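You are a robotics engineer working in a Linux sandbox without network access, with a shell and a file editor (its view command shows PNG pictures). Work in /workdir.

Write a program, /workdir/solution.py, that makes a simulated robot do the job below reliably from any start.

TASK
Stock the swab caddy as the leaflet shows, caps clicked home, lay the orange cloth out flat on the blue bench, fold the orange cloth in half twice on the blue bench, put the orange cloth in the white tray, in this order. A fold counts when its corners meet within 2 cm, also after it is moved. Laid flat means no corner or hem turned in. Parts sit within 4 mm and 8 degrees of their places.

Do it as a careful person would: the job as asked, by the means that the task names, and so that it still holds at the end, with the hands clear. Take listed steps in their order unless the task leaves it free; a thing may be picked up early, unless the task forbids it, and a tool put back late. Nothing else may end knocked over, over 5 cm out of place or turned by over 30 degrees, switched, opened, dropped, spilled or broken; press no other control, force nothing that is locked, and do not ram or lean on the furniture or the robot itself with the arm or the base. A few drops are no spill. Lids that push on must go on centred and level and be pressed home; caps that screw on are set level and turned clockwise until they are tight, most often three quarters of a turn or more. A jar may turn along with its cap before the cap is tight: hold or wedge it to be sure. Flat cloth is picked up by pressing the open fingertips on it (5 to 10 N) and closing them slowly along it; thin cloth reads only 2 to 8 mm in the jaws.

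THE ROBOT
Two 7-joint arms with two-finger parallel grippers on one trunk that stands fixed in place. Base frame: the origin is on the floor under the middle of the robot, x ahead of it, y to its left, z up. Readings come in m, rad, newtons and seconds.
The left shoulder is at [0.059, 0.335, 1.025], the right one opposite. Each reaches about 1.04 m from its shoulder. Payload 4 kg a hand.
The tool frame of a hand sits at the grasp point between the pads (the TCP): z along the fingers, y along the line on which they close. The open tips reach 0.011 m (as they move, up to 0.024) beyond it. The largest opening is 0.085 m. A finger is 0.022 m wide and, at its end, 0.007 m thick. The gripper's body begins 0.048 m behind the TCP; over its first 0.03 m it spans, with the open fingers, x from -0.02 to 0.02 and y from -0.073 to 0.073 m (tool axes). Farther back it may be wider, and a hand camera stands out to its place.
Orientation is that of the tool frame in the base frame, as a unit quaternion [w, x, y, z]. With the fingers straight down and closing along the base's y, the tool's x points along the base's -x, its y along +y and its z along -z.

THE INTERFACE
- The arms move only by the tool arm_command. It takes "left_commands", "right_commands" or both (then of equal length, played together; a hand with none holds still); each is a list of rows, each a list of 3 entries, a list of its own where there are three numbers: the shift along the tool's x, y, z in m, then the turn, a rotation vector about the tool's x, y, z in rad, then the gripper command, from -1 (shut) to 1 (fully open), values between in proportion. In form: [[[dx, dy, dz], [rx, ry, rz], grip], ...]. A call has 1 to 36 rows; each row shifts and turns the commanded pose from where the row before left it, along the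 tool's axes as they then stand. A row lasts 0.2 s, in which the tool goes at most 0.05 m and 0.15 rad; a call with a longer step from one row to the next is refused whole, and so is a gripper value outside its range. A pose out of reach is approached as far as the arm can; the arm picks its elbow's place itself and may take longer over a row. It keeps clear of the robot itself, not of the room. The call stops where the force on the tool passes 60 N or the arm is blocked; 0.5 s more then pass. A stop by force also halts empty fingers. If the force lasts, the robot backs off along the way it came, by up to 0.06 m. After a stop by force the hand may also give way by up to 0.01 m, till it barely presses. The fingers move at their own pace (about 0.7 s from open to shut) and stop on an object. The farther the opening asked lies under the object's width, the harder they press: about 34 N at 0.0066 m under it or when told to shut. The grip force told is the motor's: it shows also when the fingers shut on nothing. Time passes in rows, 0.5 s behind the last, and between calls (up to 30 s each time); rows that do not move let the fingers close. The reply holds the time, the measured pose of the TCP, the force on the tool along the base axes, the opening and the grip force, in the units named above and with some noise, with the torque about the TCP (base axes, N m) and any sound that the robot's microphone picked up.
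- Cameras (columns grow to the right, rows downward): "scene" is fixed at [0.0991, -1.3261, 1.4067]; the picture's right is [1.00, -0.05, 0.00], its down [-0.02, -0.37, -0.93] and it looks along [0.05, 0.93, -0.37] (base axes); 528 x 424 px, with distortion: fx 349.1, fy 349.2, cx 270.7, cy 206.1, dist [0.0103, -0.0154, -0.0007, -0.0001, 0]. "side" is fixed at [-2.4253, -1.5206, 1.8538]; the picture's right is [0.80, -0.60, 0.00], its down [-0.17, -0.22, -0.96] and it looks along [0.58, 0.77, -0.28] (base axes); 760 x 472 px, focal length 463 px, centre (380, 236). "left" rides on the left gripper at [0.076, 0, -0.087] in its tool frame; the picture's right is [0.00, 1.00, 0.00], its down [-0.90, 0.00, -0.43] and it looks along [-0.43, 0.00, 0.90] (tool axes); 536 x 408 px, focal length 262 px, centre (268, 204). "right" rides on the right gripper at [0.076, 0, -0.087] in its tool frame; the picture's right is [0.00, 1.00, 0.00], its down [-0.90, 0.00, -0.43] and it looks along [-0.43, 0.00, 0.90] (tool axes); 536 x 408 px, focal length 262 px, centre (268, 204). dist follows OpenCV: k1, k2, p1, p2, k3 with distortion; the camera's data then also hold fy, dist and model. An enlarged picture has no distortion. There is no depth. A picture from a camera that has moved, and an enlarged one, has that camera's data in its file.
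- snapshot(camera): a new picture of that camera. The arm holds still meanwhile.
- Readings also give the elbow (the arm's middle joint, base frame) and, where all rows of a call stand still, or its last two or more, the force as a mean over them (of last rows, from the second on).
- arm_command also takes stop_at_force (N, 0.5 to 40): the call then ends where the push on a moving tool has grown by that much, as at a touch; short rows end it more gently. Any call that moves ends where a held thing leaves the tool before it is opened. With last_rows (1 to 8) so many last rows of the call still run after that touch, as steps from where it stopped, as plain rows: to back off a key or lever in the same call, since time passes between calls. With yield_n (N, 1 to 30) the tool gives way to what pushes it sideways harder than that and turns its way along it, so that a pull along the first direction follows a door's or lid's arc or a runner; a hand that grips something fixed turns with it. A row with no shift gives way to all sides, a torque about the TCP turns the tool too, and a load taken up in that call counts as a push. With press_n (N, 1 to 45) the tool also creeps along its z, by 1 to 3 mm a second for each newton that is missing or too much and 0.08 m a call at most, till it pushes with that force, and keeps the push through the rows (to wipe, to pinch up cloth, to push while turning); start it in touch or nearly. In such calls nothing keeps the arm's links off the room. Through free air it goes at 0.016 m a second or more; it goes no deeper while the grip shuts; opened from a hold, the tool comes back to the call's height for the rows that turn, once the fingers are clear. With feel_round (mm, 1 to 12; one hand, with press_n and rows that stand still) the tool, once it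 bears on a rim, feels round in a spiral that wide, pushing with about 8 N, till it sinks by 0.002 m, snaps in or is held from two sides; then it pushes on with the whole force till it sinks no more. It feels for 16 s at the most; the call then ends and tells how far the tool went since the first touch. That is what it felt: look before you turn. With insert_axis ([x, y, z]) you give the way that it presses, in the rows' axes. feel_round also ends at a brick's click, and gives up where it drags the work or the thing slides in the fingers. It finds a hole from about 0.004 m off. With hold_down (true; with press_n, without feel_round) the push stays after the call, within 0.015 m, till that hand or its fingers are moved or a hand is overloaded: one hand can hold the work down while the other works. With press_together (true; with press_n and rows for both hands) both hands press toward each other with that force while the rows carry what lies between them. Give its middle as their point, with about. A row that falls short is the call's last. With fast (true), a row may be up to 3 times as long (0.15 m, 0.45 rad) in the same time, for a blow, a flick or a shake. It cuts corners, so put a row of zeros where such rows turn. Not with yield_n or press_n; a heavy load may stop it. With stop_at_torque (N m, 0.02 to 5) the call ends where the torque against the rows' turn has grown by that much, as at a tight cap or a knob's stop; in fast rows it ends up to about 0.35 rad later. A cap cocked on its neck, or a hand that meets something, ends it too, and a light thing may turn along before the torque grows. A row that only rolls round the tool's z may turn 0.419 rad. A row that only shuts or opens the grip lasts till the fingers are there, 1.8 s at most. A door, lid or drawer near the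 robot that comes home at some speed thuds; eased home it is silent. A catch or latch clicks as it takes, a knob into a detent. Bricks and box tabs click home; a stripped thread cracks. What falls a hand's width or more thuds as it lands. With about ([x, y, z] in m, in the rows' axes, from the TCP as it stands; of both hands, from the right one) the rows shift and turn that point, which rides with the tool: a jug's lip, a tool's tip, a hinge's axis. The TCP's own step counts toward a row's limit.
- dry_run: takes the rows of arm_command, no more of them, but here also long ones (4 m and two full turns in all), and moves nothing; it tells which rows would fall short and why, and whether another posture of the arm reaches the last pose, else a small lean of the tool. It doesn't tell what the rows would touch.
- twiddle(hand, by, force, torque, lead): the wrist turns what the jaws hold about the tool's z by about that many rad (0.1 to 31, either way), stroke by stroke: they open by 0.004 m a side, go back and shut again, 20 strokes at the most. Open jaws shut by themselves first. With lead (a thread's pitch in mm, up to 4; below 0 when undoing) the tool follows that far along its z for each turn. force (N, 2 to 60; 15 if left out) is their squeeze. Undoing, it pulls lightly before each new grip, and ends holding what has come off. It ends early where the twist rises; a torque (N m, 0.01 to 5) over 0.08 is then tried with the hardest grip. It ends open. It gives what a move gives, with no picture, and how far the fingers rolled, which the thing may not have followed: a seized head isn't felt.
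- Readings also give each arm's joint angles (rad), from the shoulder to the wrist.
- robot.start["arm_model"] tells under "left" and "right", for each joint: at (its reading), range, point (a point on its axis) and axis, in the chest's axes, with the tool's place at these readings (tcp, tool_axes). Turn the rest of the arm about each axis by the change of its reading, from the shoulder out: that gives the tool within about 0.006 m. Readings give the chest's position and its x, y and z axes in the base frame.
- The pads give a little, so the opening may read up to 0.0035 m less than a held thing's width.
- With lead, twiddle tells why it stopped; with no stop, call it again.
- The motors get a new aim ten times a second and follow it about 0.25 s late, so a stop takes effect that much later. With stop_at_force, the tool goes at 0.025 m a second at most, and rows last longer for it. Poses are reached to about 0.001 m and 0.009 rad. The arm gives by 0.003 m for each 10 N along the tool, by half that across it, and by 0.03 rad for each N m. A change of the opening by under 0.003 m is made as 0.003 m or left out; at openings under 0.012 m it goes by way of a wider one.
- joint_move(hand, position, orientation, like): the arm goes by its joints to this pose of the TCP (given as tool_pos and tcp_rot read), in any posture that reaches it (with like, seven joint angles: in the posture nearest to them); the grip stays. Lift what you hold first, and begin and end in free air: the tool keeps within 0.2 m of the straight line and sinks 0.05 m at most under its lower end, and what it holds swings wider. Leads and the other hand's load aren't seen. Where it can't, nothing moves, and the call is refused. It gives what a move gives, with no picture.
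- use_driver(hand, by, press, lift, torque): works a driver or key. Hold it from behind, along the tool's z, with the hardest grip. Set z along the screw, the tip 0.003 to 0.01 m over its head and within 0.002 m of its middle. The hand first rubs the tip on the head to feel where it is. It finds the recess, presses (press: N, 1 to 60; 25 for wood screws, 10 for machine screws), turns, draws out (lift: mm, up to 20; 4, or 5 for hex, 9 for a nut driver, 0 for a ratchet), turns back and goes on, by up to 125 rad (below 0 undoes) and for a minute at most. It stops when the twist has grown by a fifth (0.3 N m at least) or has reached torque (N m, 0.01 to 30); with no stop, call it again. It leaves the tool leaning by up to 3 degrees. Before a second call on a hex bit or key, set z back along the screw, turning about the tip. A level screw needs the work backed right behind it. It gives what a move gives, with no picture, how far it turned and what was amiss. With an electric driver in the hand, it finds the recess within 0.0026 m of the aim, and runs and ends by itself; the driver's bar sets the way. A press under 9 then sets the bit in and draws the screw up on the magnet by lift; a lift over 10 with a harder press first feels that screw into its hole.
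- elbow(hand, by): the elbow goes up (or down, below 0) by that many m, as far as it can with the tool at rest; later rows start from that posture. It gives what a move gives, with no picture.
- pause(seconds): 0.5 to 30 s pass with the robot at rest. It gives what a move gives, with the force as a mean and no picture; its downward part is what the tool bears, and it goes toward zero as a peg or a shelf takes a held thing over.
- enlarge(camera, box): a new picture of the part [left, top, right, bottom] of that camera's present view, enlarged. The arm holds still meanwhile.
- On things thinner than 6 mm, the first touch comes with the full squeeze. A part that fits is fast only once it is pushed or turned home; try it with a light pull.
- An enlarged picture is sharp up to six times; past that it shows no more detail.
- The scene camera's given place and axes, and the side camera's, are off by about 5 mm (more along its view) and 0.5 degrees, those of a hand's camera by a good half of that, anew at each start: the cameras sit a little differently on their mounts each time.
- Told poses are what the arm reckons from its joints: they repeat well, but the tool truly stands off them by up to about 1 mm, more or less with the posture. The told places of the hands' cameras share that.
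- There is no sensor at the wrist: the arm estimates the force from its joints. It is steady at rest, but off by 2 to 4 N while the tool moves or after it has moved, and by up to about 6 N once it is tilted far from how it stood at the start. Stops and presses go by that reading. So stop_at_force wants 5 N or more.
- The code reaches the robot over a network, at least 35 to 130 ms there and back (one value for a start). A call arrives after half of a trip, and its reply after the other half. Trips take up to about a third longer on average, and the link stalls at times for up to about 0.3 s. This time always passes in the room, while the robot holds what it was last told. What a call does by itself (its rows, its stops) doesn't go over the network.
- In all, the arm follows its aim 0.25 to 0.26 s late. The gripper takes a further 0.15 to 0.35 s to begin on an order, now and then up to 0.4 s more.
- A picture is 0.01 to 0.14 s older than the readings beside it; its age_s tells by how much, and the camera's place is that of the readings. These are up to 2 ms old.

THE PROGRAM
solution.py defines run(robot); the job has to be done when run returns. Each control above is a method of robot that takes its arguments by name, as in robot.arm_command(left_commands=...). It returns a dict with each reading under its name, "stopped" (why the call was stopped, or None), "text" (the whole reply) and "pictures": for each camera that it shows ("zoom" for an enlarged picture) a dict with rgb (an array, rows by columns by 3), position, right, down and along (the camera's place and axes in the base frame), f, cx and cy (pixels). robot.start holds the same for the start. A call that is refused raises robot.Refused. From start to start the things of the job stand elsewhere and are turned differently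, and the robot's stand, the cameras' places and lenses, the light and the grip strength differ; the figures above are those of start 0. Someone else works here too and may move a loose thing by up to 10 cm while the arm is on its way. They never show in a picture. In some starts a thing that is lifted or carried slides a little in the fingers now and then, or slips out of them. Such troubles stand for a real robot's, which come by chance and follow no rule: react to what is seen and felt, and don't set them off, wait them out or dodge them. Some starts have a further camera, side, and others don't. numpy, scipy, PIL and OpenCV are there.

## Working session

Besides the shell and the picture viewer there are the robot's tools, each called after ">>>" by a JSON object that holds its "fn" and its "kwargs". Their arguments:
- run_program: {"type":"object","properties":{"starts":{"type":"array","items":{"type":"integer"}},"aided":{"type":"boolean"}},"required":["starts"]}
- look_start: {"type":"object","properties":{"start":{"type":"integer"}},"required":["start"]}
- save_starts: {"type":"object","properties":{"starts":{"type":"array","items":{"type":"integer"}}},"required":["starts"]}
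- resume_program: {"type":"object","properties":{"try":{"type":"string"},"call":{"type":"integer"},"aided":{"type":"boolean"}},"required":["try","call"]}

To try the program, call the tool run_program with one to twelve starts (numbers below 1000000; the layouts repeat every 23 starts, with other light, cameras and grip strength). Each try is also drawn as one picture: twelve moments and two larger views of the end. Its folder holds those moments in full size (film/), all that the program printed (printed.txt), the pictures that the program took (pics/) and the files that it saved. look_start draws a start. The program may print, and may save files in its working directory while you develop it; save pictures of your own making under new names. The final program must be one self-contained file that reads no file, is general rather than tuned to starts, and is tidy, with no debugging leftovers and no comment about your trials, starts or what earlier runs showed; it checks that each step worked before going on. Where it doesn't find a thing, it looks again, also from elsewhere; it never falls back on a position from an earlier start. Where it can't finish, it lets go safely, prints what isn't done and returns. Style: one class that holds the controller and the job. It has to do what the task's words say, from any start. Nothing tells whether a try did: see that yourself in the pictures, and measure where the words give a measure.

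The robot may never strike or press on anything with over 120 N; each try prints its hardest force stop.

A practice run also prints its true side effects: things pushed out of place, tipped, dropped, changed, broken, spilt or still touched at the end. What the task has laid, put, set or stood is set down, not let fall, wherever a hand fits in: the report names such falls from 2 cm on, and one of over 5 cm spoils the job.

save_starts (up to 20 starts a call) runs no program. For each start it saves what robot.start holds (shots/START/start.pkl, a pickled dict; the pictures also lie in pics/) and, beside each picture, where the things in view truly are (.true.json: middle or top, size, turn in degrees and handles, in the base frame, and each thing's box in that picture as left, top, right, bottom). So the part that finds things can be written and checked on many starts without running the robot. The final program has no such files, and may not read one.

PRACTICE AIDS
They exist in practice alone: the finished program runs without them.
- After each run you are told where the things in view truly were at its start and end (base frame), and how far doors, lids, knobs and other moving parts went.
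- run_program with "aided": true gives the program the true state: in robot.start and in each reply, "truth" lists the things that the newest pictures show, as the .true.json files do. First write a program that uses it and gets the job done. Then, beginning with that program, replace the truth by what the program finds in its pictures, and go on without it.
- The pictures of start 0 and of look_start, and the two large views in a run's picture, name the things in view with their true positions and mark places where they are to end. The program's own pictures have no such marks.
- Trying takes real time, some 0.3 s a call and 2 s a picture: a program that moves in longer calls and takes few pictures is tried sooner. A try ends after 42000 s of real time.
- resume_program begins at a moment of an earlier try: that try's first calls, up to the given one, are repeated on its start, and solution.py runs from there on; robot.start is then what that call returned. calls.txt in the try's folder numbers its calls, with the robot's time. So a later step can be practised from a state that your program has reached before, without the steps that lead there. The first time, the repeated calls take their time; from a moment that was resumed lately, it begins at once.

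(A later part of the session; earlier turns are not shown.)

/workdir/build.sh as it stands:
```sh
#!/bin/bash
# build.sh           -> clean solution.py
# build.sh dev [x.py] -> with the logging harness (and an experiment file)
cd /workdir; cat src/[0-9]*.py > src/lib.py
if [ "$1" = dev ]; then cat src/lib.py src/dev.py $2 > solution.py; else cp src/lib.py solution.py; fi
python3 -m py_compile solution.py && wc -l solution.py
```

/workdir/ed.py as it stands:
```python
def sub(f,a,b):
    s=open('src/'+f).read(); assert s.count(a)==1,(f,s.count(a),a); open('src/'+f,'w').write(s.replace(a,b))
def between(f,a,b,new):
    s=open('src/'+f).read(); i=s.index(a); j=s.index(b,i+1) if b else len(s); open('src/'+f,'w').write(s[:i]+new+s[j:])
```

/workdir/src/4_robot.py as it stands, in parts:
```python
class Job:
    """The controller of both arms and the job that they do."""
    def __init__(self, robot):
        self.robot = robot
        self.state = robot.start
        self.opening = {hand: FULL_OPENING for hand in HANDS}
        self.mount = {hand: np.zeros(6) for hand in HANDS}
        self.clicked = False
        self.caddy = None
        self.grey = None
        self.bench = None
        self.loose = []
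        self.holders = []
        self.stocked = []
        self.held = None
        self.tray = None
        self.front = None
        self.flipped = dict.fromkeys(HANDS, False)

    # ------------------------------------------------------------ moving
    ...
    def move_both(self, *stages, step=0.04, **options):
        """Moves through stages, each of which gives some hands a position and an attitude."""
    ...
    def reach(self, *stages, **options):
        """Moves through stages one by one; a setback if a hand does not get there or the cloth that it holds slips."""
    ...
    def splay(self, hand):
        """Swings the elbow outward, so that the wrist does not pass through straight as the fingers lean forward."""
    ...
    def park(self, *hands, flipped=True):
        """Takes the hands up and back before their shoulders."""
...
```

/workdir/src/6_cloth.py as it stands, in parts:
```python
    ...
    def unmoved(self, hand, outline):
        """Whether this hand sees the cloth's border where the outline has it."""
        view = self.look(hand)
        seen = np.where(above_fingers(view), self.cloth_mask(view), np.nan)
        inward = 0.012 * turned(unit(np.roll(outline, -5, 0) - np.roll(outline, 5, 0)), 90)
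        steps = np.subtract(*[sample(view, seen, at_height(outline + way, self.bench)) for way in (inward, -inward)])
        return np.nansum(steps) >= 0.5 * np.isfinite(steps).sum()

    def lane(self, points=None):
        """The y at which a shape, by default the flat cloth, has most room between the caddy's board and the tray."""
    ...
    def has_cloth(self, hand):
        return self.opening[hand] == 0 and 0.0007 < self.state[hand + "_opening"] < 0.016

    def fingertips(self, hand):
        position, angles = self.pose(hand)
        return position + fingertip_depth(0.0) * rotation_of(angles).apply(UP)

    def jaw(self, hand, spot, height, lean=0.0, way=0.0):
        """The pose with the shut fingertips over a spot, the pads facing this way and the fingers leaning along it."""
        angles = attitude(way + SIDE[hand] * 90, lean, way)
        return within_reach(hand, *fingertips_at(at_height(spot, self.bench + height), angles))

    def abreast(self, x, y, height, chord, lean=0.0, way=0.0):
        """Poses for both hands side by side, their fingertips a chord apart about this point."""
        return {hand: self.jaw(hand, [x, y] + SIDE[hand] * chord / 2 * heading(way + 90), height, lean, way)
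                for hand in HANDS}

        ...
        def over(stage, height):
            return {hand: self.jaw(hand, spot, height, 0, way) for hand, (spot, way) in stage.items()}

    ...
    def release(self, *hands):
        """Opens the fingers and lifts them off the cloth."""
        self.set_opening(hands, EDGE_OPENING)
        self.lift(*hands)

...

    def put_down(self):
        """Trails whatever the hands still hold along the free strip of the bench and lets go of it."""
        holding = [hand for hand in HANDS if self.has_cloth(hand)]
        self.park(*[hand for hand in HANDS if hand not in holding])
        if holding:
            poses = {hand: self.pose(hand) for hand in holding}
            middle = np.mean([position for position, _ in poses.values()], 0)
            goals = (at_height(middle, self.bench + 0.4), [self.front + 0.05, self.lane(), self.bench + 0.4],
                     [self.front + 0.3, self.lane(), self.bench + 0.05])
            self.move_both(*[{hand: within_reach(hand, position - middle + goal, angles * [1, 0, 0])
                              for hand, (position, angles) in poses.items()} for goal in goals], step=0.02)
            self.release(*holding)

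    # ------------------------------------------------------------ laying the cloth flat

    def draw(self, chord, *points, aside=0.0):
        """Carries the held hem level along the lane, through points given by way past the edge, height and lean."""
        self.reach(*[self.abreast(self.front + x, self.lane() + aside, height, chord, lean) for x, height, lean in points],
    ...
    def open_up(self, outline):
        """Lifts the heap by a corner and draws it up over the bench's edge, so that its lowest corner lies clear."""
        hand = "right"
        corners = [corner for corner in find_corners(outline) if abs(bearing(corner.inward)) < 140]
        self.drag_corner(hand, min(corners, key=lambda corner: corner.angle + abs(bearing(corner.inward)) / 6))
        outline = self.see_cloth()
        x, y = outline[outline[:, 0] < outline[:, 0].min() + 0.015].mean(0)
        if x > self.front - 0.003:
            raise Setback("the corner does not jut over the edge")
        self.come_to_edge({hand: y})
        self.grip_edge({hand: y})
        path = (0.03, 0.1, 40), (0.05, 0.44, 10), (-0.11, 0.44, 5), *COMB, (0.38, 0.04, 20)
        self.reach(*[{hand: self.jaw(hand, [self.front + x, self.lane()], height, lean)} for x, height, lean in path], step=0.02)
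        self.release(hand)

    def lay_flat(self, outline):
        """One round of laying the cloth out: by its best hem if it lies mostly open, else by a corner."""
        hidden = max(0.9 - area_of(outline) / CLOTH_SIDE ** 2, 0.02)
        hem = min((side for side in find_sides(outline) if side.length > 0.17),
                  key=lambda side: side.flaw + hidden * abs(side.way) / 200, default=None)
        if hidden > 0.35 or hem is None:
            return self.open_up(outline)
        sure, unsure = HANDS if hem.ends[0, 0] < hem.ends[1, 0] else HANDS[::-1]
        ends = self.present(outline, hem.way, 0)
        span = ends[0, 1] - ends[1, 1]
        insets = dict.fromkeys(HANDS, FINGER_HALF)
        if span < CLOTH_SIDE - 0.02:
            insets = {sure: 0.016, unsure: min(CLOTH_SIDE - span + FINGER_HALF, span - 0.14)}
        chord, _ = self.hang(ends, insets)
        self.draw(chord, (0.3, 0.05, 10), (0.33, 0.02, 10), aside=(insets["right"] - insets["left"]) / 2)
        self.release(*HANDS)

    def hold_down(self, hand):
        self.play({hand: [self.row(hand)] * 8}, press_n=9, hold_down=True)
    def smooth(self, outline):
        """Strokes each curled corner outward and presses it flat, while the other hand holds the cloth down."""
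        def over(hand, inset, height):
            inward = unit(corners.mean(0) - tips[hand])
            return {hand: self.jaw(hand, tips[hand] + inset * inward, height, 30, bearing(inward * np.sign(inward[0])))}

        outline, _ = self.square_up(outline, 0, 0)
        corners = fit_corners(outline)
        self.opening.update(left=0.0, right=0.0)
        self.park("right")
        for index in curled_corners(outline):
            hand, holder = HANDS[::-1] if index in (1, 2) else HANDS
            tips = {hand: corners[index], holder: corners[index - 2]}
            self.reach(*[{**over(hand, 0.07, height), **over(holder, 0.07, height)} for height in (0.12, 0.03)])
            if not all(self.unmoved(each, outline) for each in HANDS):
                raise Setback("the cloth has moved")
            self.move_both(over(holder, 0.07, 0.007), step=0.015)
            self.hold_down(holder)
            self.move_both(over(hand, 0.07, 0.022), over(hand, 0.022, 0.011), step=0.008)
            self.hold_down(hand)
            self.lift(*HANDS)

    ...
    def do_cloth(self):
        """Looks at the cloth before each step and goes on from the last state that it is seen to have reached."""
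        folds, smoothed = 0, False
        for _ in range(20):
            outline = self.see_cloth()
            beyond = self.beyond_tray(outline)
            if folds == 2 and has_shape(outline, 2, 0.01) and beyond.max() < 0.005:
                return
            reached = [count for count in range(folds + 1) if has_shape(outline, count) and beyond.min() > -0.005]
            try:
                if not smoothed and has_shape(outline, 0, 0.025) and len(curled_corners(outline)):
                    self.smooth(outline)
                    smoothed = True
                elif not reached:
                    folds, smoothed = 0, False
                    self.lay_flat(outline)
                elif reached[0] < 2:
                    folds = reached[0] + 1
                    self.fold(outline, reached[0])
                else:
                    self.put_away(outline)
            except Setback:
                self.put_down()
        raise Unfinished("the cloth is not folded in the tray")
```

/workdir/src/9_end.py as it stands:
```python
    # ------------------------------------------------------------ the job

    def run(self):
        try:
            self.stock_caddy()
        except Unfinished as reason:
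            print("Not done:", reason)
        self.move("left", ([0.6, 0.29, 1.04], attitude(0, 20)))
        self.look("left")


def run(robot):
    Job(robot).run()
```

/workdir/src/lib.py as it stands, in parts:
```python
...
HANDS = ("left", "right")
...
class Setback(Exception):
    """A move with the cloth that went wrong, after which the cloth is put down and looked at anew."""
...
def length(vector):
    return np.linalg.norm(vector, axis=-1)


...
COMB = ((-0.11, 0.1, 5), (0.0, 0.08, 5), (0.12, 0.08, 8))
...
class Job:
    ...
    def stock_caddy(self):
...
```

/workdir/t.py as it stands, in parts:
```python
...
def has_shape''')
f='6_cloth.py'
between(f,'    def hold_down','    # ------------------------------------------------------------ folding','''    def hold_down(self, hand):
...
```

View /workdir/v/m.png

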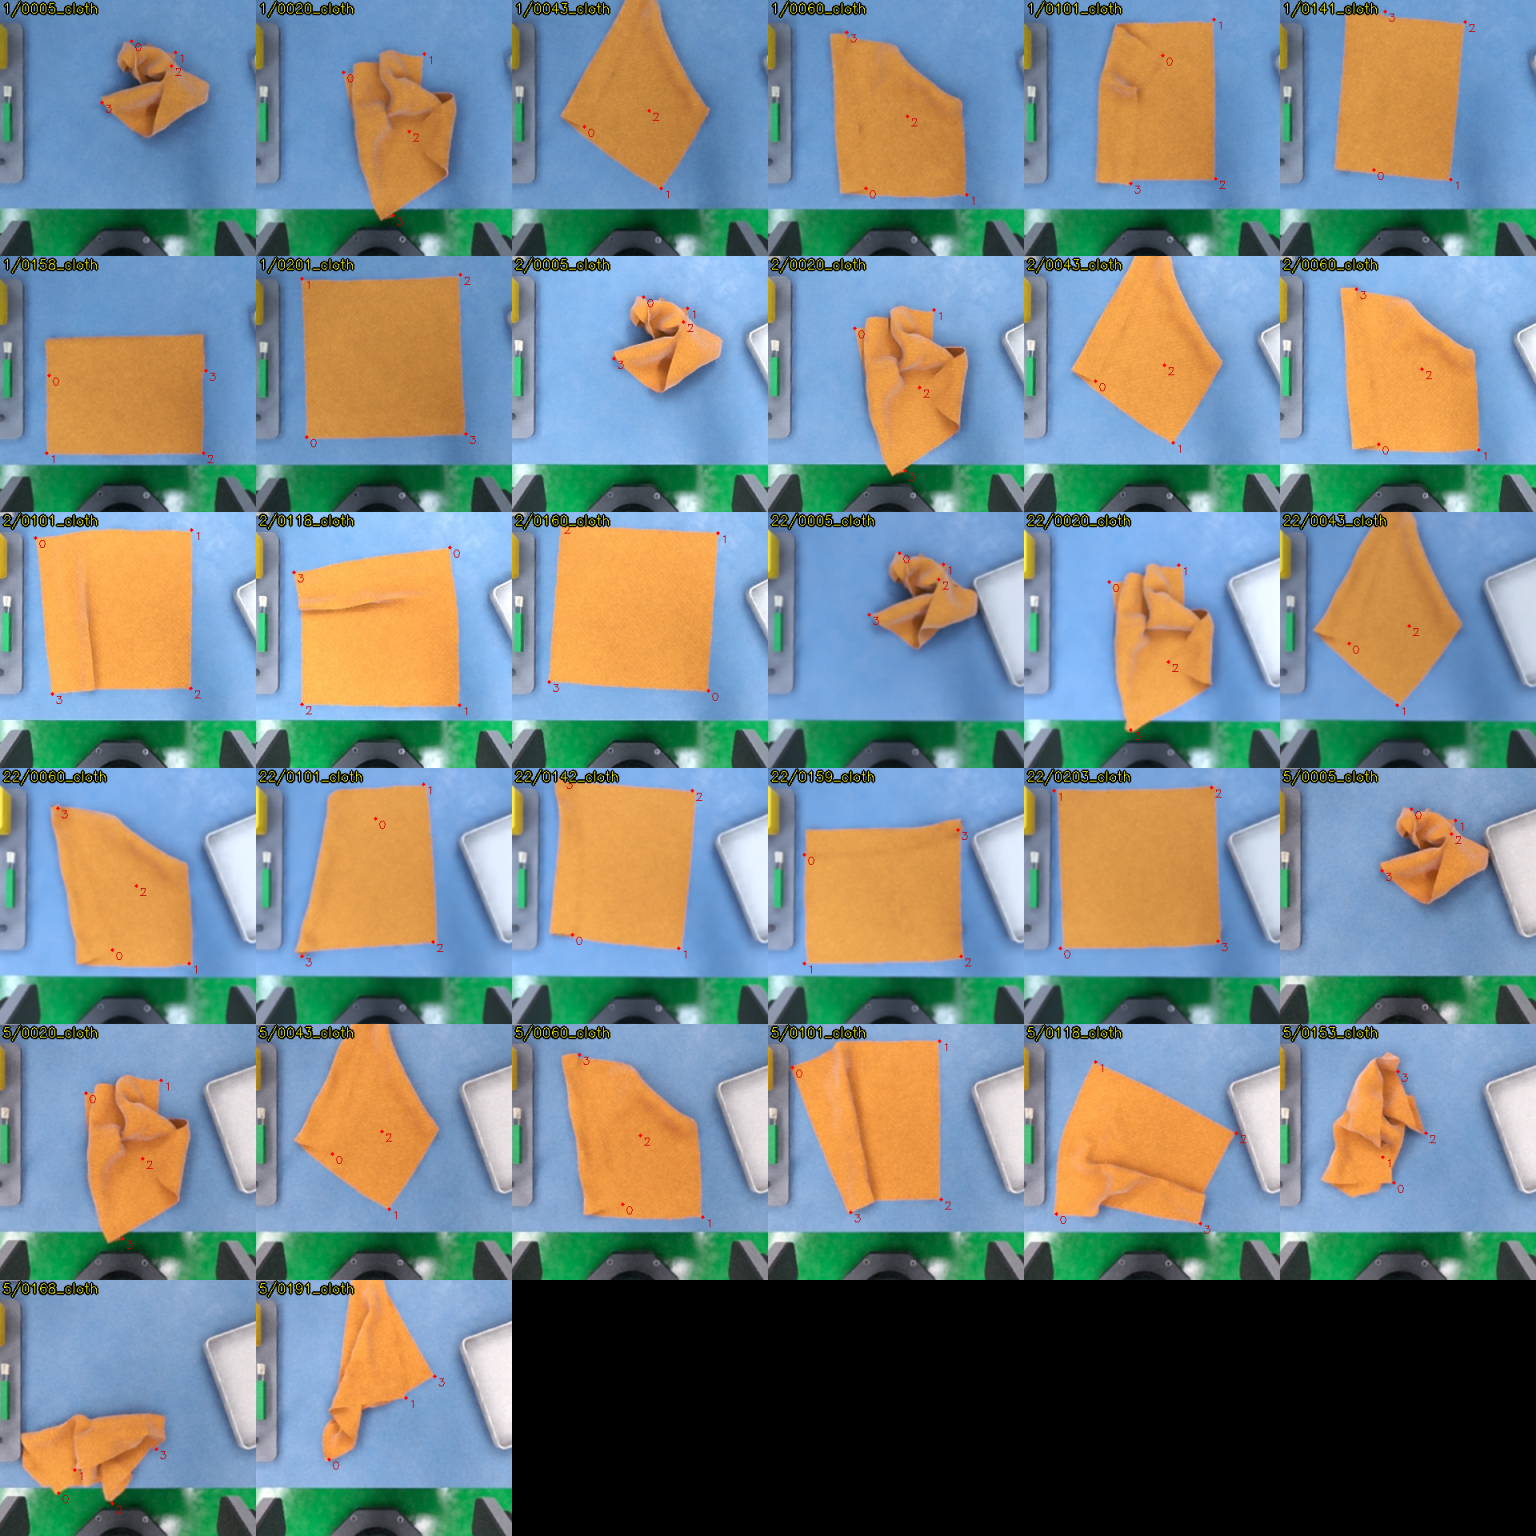

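```bash
cd /workdir && cat src/5_stock.py
```

```text
    # ------------------------------------------------------------ finding the caddy and its parts

    def find_caddy(self, hand):
        """Finds the caddy, feels its height and calibrates the hand's camera on its edges."""
        for y in (0.3, 0.05, 0.55):
            self.move(hand, ([0.6, y * SIDE[hand], 1.04], attitude(0, 20)))
            view = self.look(hand)
            self.caddy = rough_caddy(view, np.arange(0.66, 0.9, 0.015))
            if self.caddy is not None:
                break
        else:
            raise Unfinished("the caddy was not found")
        pictures = [view.picture] + self.circle_caddy(hand, 22)
        self.caddy, self.mount[hand], _ = fit_caddy(pictures, self.caddy, self.mount[hand], True, True)
        angles = attitude(self.caddy[3], 20)
        edge = rotation_of(angles).apply([-0.011, 0, fingertip_depth(0)])
        spot = from_caddy(self.caddy, [-0.018, 0.028]) - edge
        self.opening[hand] = 0.0
        self.travel(hand, spot + 0.03 * UP, angles, self.caddy[2] + 0.15)
        if self.feel(hand, spot - 0.025 * UP, angles):
            raise Unfinished("the caddy was not felt where it was seen")
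        self.caddy[2] = self.pose(hand)[0][2] + edge[2]
        self.caddy, self.mount[hand], _ = fit_caddy(pictures, self.caddy, self.mount[hand], True)
        self.bench = self.caddy[2] - CADDY_HEIGHT - BOARD_THICKNESS
        self.shift(hand, 0.03 * UP)

    def circle_caddy(self, hand, lean):
        """Three pictures of the caddy, between which the hand turns its camera round."""
        toward = bearing(self.caddy[:3] - shoulder(hand))
        pictures = []
        for spin in (80, 0, -80):
            angles = attitude(toward + SIDE[hand] * spin, lean, toward)
            self.move(hand, (viewpoint(self.caddy[:3], angles, 0.27, 120), angles))
            pictures.append(self.look(hand, self.caddy[:3], 0.12).picture)
        return pictures

    def calibrate(self, hand):
        """Calibrates a further hand's camera on the caddy."""
        _, mount, share = fit_caddy(self.circle_caddy(hand, 36), self.caddy, self.mount[hand], True)
        if share > 0.3:
            self.mount[hand] = mount
        self.park(hand, flipped=False)

    def track_caddy(self, view, hand):
        """Corrects the caddy's pose from a picture, and with it what stands on its board; False if it is unclear."""
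        caddy, _, share = fit_caddy([view.picture], self.caddy, self.mount[hand])
        if share < 0.3:
            rough = rough_caddy(view, [self.caddy[2]])
            if rough is not None:
                caddy, _, share = fit_caddy([view.picture], rough, self.mount[hand])
        if share < 0.3:
            return False
        for thing in self.loose:
            thing.foot = at_height(from_caddy(caddy, to_caddy(self.caddy, thing.foot)), thing.foot[2])
        self.caddy = caddy
        return True

    def seat(self, kind, hole):
        """Where a part's foot is once it is home."""
        return from_caddy(self.caddy, HOLES[hole]) + (PARTS[kind].seat - HOLE_DEPTH) * UP

    def survey(self, hand, aside=0.0):
        """Looks from three sides for the parts that are not in the caddy yet."""
        middle = from_caddy(self.caddy, BOARD_MIDDLE) + [-0.025, aside, 0]
        self.opening[hand] = FULL_OPENING
        views = []
        for tilt in (0, 25, -25):
            angles = np.array([0.0, 16.0, tilt])
            self.travel(hand, viewpoint(middle, angles, 0.38, 135), angles, self.bench + 0.2)
            views.append(self.look(hand, middle, 0.19))
        if not aside:
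            self.track_caddy(views[0], hand)
            self.grey = board_grey(views[0], self.caddy)
        spots = on_ground(self.caddy, middle[:2] + grid(np.arange(-0.16, 0.2, 0.003), np.arange(-0.24, 0.24, 0.003)))
        spots = spots[(np.abs(to_caddy(self.caddy, spots)) > np.add(CADDY_HALF, 0.005)).any(1)]
        for view in views:
            self.tell_colours(view)
            for image in view.maps.values():
                image *= above_fingers(view)
            for kind, hole in self.stocked:
                blank_out(view, kind, self.seat(kind, hole), UP)
        self.loose = []
        for kind in PARTS:
            for _ in range(sum(step[0] == kind and step not in self.stocked for step in LEAFLET)):
                trials = [find_part(views, kind, spots, lying) for lying in (False, True)]
                thing = max(trials, key=lambda trial: trial.score - 0.1 * trial.lying)
                if thing.score > 0.35:
                    self.loose.append(thing)
                    for view in views:
                        blank_out(view, kind, thing.foot, thing.axis)
        self.holders = self.holders or [(to_caddy(self.caddy, thing.foot), PARTS[thing.kind].holder)
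                                        for thing in self.loose if PARTS[thing.kind].holder and not thing.lying]

    def tell_colours(self, view):
        """Gives a picture its colour maps, allowing for its exposure."""
        ground = view.rgb[..., 1][above_fingers(view) & ~yellow_mask(view.rgb)]
        exposure = np.clip(np.median(ground) / self.grey[1], 0.75, 1.1) if len(ground) else 1.0
        view.maps = colour_maps(view, self.grey * exposure)

    def locate(self, hand, kind):
        """A loose part of this kind: the one last seen, else one found on the board or beside it."""
        for aside in (None, 0.0, -0.25, 0.2):
            if aside is not None:
                self.survey(hand, aside)
            things = [thing for thing in self.loose if thing.kind == kind]
            if things:
                return max(things, key=lambda thing: thing.foot[1])
        raise Unfinished(f"the {kind} was not found")

    def sight(self, hand, thing):
        """Corrects a part's pose from close by; False if it is no longer there."""
        part = PARTS[thing.kind]
        if thing.lying:
            view = self.look(hand, thing.foot + part.length / 2 * thing.axis, part.length / 2 + 0.015)
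            self.tell_colours(view)
            middle = thing.foot + sum(part.bands[0][:2]) / 2 * thing.axis
            spots = on_ground(self.caddy, middle[:2] + grid(*[np.arange(-0.01, 0.0101, 0.002)] * 2))
            found = find_part([view], thing.kind, spots, True)
            if found.score < 0.5 or found.axis @ thing.axis < 0.9:
                return False
            thing.foot, thing.axis = found.foot, found.axis
            return True
        view = self.look(hand, thing.foot + part.length * UP, part.width / 2 + 0.016)
        foot = find_rim(view, thing.kind, thing.foot, 0.008)
        thing.foot = thing.foot if foot is None else foot
        return foot is not None

    def is_home(self, hand, kind, hole):
        """Whether the part is seen in its place in the caddy."""
        seat, angles = self.seat(kind, hole), attitude(0, 20)
        top = seat + PARTS[kind].length * UP
        self.travel(hand, viewpoint(top, angles, 0.19, 120), angles, self.bench + 0.18)
        view = self.look(hand, top - 0.015 * UP, 0.04)
        if PARTS[kind].rims:
            return find_rim(view, kind, seat, 0.005) is not None
        self.tell_colours(view)
        return find_part([view], kind, seat + at_height(grid([-0.002, 0.002], [-0.002, 0.002]), 0.0), False).score > 0.3

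    # ------------------------------------------------------------ stocking the caddy

    def obstacles(self, but=None):
        """What stands on the bench, as upright cylinders: rows of x, y, radius and top."""
        ground = self.caddy[2] - CADDY_HEIGHT
        rows = [np.r_[self.caddy[:2], 5.0, ground - 0.008]]
        rows += [np.r_[from_caddy(self.caddy, [0, y])[:2], 0.042, self.caddy[2]] for y in np.linspace(-0.07, 0.07, 5)]
        standing = [(kind, self.seat(kind, hole)) for kind, hole in self.stocked]
        for thing in self.loose:
            part = PARTS[thing.kind]
            if thing is but:
                continue
            if thing.lying:
                rows += [np.r_[(thing.foot + t * thing.axis)[:2], part.width / 2, thing.foot[2] + part.width / 2]
                         for t in np.linspace(0, part.length, 8)]
            else:
                standing.append((thing.kind, thing.foot))
        rows += [np.r_[foot[:2], PARTS[kind].width / 2, foot[2] + PARTS[kind].length] for kind, foot in standing]
        rows += [np.r_[from_caddy(self.caddy, spot)[:2], 0.012, ground + top] for spot, top in self.holders]
        if self.tray is not None:
            rim = grid(*[np.linspace(-1, 1, 15)] * 2)
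            rows += [np.r_[x, y, 0.003, z] for x, y, z in from_caddy(self.tray, rim[np.abs(rim).max(1) == 1] * TRAY_HALF)]
        return np.array(rows)

    def hold_position(self, thing, foot, axis, angles):
        """The TCP position for holding a part that has this foot and axis."""
        part = PARTS[thing.kind]
        beyond = min(0.012, part.width / 2 - 0.0035) if thing.lying else 0.012
        return foot + part.grasp * axis - rotation_of(angles).apply(UP) * (fingertip_depth(part.width) - beyond)

    def room(self, hand, thing, foot, axis, angles, opening, obstacles):
        """How good a hold is, in mm: its clearance as far as that matters, less what it lacks in reach."""
        position = self.hold_position(thing, foot, axis, angles)
        others = obstacles[(length(obstacles[:, :2] - foot[:2]) > 0.006) | (obstacles[:, 2] > 0.03)]
        free = clearance(rotation_of(angles).apply(hand_points(opening)) + position, others)
        beyond = max(overreach(hand, position + rise * UP, angles) for rise in (0.0, 0.03 if thing.lying else 0.12))
        return 1000 * (min(free, 0.004) - 0.004 - 2 * max(beyond, 0.0))

    def plan_transfer(self, hand, thing, seat, obstacles):
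        """The hand's attitudes for taking and for seating a part, or None if no hold is free and within reach."""
        width = PARTS[thing.kind].width
        spins = self.caddy[3] + np.arange(-90, 91, 10)
        if thing.lying:
            takes = [(lean, spin_along(thing.axis), lean - 90) for lean in (80, 70, 60)]
        else:
            takes = [(lean, spin, lean) for lean in (20, 25, 30) for spin in spins]
        puts = {(lean, spin): self.room(hand, thing, seat, UP, attitude(spin, lean), width + 0.007, obstacles)
                for lean in {take[0] for take in takes}
                for spin in (self.caddy[3:] if thing.kind == "brush" else spins)}
        best_value, best = -np.inf, None
        for lean, spin, slant in takes:
            take = self.room(hand, thing, thing.foot, thing.axis, attitude(spin, slant), width + 0.012, obstacles)
            for (put_lean, put_spin), put in puts.items():
                value = take + put - abs(slant) / 3 - abs(put_spin) / 30 - abs(put_spin - spin) / 4 * (not thing.lying)
                if put_lean == lean and min(take, put) > -5 and value > best_value:
                    best_value, best = value, (attitude(spin, slant), attitude(put_spin, lean))
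        return best

    def take(self, hand, thing, angles):
        """Comes down on a part in stages, looking again at each, and grips it; False if that failed."""
        part = PARTS[thing.kind]

        def hold(rise=0.0):
            turn = (bearing(thing.axis) - angles[0] + 180) % 360 - 180 if thing.lying else 0.0
            aligned = attitude(angles[0] + turn, angles[1:] @ heading(angles[0]))
            return self.hold_position(thing, thing.foot, thing.axis, aligned) + rise * UP, aligned

        self.opening[hand] = part.width + 0.012
        over = self.bench + 0.16
        if thing.lying:
            lookout = attitude(angles[0], 15, 0)
            self.travel(hand, viewpoint(thing.foot + part.length / 2 * thing.axis, lookout, 0.24, 150), lookout, over)
            if not self.sight(hand, thing):
                return False
            self.move(hand, within_reach(hand, *hold(over - hold()[0][2])))
            rises = [0.03, 0.0]
        else:
            self.travel(hand, *hold(over - hold()[0][2]), over)
            if not self.sight(hand, thing):
                return False
            rises = [rise for rise in (part.length - part.grasp + 0.03, 0.0) if hold(rise)[0][2] < over - 0.02]
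        for rise in rises:
            self.move(hand, (at_height(hold()[0], self.pose(hand)[0][2]), self.pose(hand)[1]))
            self.feel(hand, *hold(rise))
            if self.pose(hand)[0][2] > hold(rise + 0.006)[0][2]:
                return False
            if (rise or not thing.lying) and not self.sight(hand, thing):
                return False
        if not thing.lying:
            self.move(hand, hold())
        self.set_opening([hand], 0.0)
        self.note_grip(hand, thing.foot, thing.axis)
        return self.holds(hand, thing.kind)

    def holds(self, hand, kind):
        return -0.005 < self.state[hand + "_opening"] - PARTS[kind].width < 0.003

    def note_grip(self, hand, foot, axis):
        """Remembers how the held part sits in the tool frame."""
        position, angles = self.pose(hand)
        self.held = rotation_of(angles).inv().apply([foot - position, axis])

    def carry(self, hand, thing, foot, angles):
        """Carries the held part's foot to a place, no higher than its way needs; False if it was lost."""
        here, now = self.pose(hand)
        position = foot - rotation_of(angles).apply(self.held[0])
        obstacles = self.obstacles(thing)
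        points = np.r_[hand_points(PARTS[thing.kind].width), body_points(thing.kind, *self.held)]
        for over in np.arange(max(here[2] + 0.02, position[2]), here[2] + 0.3, 0.005):
            way = [within_reach(hand, at_height(here, over), now), within_reach(hand, at_height(position, over), angles)]
            if all(clearance(rotation_of(pose[3:]).apply(points) + pose[:3], obstacles) > 0.008
                   for pose in np.linspace(np.concatenate(way[0]), np.concatenate(way[1]), 16)):
                break
        self.move(hand, (here + 0.012 * UP, now), *way, (position, angles), step=0.025)
        return self.holds(hand, thing.kind)

    def set_down(self, hand, thing, foot, angles):
        """Sets the held part down with its foot here and lets go."""
        if self.carry(hand, thing, foot + (PARTS[thing.kind].holder * (not thing.lying) + 0.01) * UP, angles):
            self.feel(hand, foot - rotation_of(angles).apply(self.held[0]) - 0.015 * UP, angles)
        self.let_go(hand, thing.kind)

    def let_go(self, hand, kind):
        """Opens just enough to free the part and withdraws."""
        self.set_opening([hand], max(PARTS[kind].width + 0.007, self.opening[hand]))
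        position, angles = self.pose(hand)
        position = position + 0.02 * UP - 0.03 * rotation_of(angles).apply(UP) * (length(angles[1:]) > 45)
        self.move(hand, (position, angles), within_reach(hand, at_height(position, self.bench + 0.18), angles))

    def bring_nearer(self, hand, thing, seat):
        """Lays a lying part at a free spot from which it can be stood up in the caddy."""
        part, obstacles = PARTS[thing.kind], self.obstacles(thing)
        slant = max((0, 10, -10, 20, -20, 30, -30, 40, -40), key=lambda lean: self.room(
            hand, thing, thing.foot, thing.axis, attitude(spin_along(thing.axis), lean), part.width + 0.012, obstacles))
        axis, angles = at_height(heading(self.caddy[3]), 0.0), attitude(self.caddy[3], slant)
        spots = from_caddy(self.caddy, grid([-0.16, -0.13], np.arange(-0.2, 0.21, 0.01)))
        for spot in spots[np.argsort(length(spots - thing.foot))]:
            ends = on_ground(self.caddy, body_points(thing.kind, spot - part.grasp * axis, axis, margin=0.003))
            laid = SimpleNamespace(kind=thing.kind, axis=axis, lying=True,
                                   foot=at_height(spot - part.grasp * axis, ends[0, 2] + part.width / 2))
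            if (np.ptp(ends[:, 2]) == 0 and clearance(ends, obstacles[1:]) > 0.005
                    and self.room(hand, laid, laid.foot, axis, angles, part.width + 0.007, obstacles) > -3
                    and self.plan_transfer(hand, laid, seat, obstacles)):
                if self.take(hand, thing, attitude(spin_along(thing.axis), slant)):
                    self.set_down(hand, thing, laid.foot, angles)
                return
        raise Unfinished(f"there is no room to take the {thing.kind}")

    def aim(self, hand, thing, hole, angles):
        """From beside its hole, the pose that seats the held part, by what the camera shows of both."""
        part, seat = PARTS[thing.kind], self.seat(thing.kind, hole)
        if not thing.lying:
            self.track_caddy(self.look(hand), hand)
            seat = self.seat(thing.kind, hole)
            position, now = self.pose(hand)
            top = position + rotation_of(now).apply(self.held[0] + part.length * self.held[1])
            view = self.look(hand, (top + seat + (part.mouth - part.seat) * UP) / 2, 0.04)
            self.note_grip(hand, *find_held(view, thing.kind, top - part.length * UP, at_height(heading(now[0]), 0.0)))
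            host = find_rim(view, part.host, self.seat(part.host, hole), 0.004) if part.host else None
            seat = seat if host is None else at_height(host, seat[2])
        upright = Rotation.from_rotvec(np.cross(rotation_of(angles).apply(self.held[1]), UP)) * rotation_of(angles)
        return seat - upright.apply(self.held[0]), attitude_of(upright)

    def insert(self, hand, thing, hole, angles):
        """Lowers the held part into its place, trying beside it where it catches; False if it did not get home."""
        part = PARTS[thing.kind]
        depth = part.mouth - part.seat
        beside = (depth + 0.012) * UP - at_height(0.018 * heading(angles[0]), 0.0)
        self.clicked = False
        for nudge in 0.001 * np.array([(0, 0), (0, 0), (1.5, 0), (-1.5, 0), (0, 1.5), (0, -1.5), (3, 0), (-3, 0)]):
            if not self.carry(hand, thing, self.seat(thing.kind, hole) + beside, angles):
                return False
            home, upright = self.aim(hand, thing, hole, angles)
            home[:2] += nudge
            for _ in range(2):
                self.move(hand, (home + (depth + 0.012) * UP, upright))
            for force in (TOUCH_FORCE, 11):
                if self.pose(hand)[0][2] > home[2] + 0.003:
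                    self.feel(hand, home - 0.025 * UP, upright, force)
            if thing.lying and self.pose(hand)[0][2] > home[2] + depth / 2:
                self.play({hand: [self.row(hand)] * 3}, press_n=8, feel_round=5,
                          insert_axis=rotation_of(upright).inv().apply(-UP).tolist())
            if self.pose(hand)[0][2] < home[2] + depth / 2:
                if not part.host or self.press_home(hand) or self.pose(hand)[0][2] < home[2] + 0.001:
                    return True
            self.move(hand, (at_height(self.pose(hand)[0], home[2] + depth + 0.012), upright), step=0.015)
        return False

    def press_home(self, hand):
        """Pushes the held cap straight down, giving way sideways, till it clicks; False if it did not."""
        to_tool = rotation_of(self.pose(hand)[1]).inv()
        pushed = np.zeros(3)
        while not self.clicked and pushed[2] > -0.05 and self.state[hand + "_force"][2] < 48:
            push = at_height(np.clip(0.0005 * np.array(self.state[hand + "_force"][:2]), -0.003, 0.003), -0.007)
            if not self.play({hand: [self.row(hand, to_tool.apply(push)), self.row(hand), self.row(hand)]}):
                return self.clicked
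            pushed += push
        self.play({hand: [self.row(hand, to_tool.apply(-pushed / 4))] * 4})
        return self.clicked

    def stock_part(self, hand, kind, hole):
        """One attempt at one step of the leaflet; True if the part is then seen in its place."""
        thing = self.locate(hand, kind)
        plan = self.plan_transfer(hand, thing, self.seat(kind, hole), self.obstacles(thing))
        done = False
        if plan is not None:
            taken = self.take(hand, thing, plan[0])
            if taken and not self.insert(hand, thing, hole, plan[1]) and self.holds(hand, kind):
                self.set_down(hand, thing, thing.foot, plan[0])
            else:
                self.let_go(hand, kind)
                done = taken and self.is_home(hand, kind, hole)
        elif thing.lying:
            self.bring_nearer(hand, thing, self.seat(kind, hole))
        self.loose = [other for other in self.loose if done and other is not thing]
        return done

    def stock_caddy(self):
        hand = "left"
        for each in HANDS:
            self.get_ready(each)
        self.find_caddy(hand)
        self.park(hand, flipped=False)
        self.calibrate("right")
        for kind, hole in LEAFLET:
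            if not any(self.stock_part(hand, kind, hole) for _ in range(6)):
                raise Unfinished(f"the {kind} is not home in the caddy")
            self.stocked.append((kind, hole))
```

```bash
cd /workdir && python3 - <<'EOF'
from ed import *
F='6_cloth.py'
between(F,"    def put_down","    # ------------------------------------------------------------ laying the cloth flat",'''    def put_down(self):
        """Hangs whatever the hands hold of the cloth, combs it and lays it down with its lowest part nearest."""
        holding = [hand for hand in HANDS if self.has_cloth(hand)]
        if not holding:
            return
        self.park(*[hand for hand in HANDS if hand not in holding])
        chord = length(self.fingertips(holding[0]) - self.fingertips(holding[-1]))
        drop = 0.44 - 0.4 * chord
        for hand in holding:
            self.splay(hand)
        for x, height, lean in ((0.05, drop, 10), (-0.11, drop, 5), *COMB, (drop - 0.06, 0.04, 20)):
            poses = self.abreast(self.front + x, self.lane(), height, chord, lean)
            self.move_both({hand: poses[hand] for hand in holding}, step=0.02)
        self.release(*holding)
        self.lead = 0.0

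''')
between(F,"        path = (0.03, 0.1, 40)","    def lay_flat",'''        self.reach({hand: self.jaw(hand, [self.front + 0.03, y], 0.1, 40)}, step=0.02)
        self.put_down()

''')
sub(F,"hidden * abs(side.way) / 200","hidden * abs(side.way - self.lead) / 200")
sub(F,'''aside=(insets["right"] - insets["left"]) / 2)
        self.release(*HANDS)
''','''aside=(insets["right"] - insets["left"]) / 2)
        self.release(*HANDS)
        self.lead = 90 * np.sign(insets["left"] - insets["right"])
''')
sub(F,'''            self.reach(*[{**over(hand, 0.07, height), **over(holder, 0.07, height)} for height in (0.12, 0.03)])
            if not all(self.unmoved(each, outline) for each in HANDS):
                raise Setback("the cloth has moved")
''','''            self.reach({**over(hand, 0.07, 0.12), **over(holder, 0.07, 0.12)})
            if not any(self.unmoved(each, outline) for each in HANDS):
                raise Setback("the cloth has moved")
            self.reach({**over(hand, 0.07, 0.03), **over(holder, 0.07, 0.03)})
''')
sub(F,"for _ in range(20):","for _ in range(12):")
sub('4_robot.py',"        self.flipped = dict.fromkeys(HANDS, False)\n","        self.lead = 0.0\n        self.flipped = dict.fromkeys(HANDS, False)\n")
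open('src/9_end.py','w').write('''
    # ------------------------------------------------------------ the job

    def run(self):
        try:
            self.stock_caddy()
            self.do_cloth()
        except Unfinished as reason:
            print("Not done:", reason)
        self.park(*HANDS)


def run(robot):
    Job(robot).run()
''')
EOF
cat > x1.py <<'EOF'
EOF
./build.sh dev "x_cl.py x1.py"
```

```text
1616 solution.py
```

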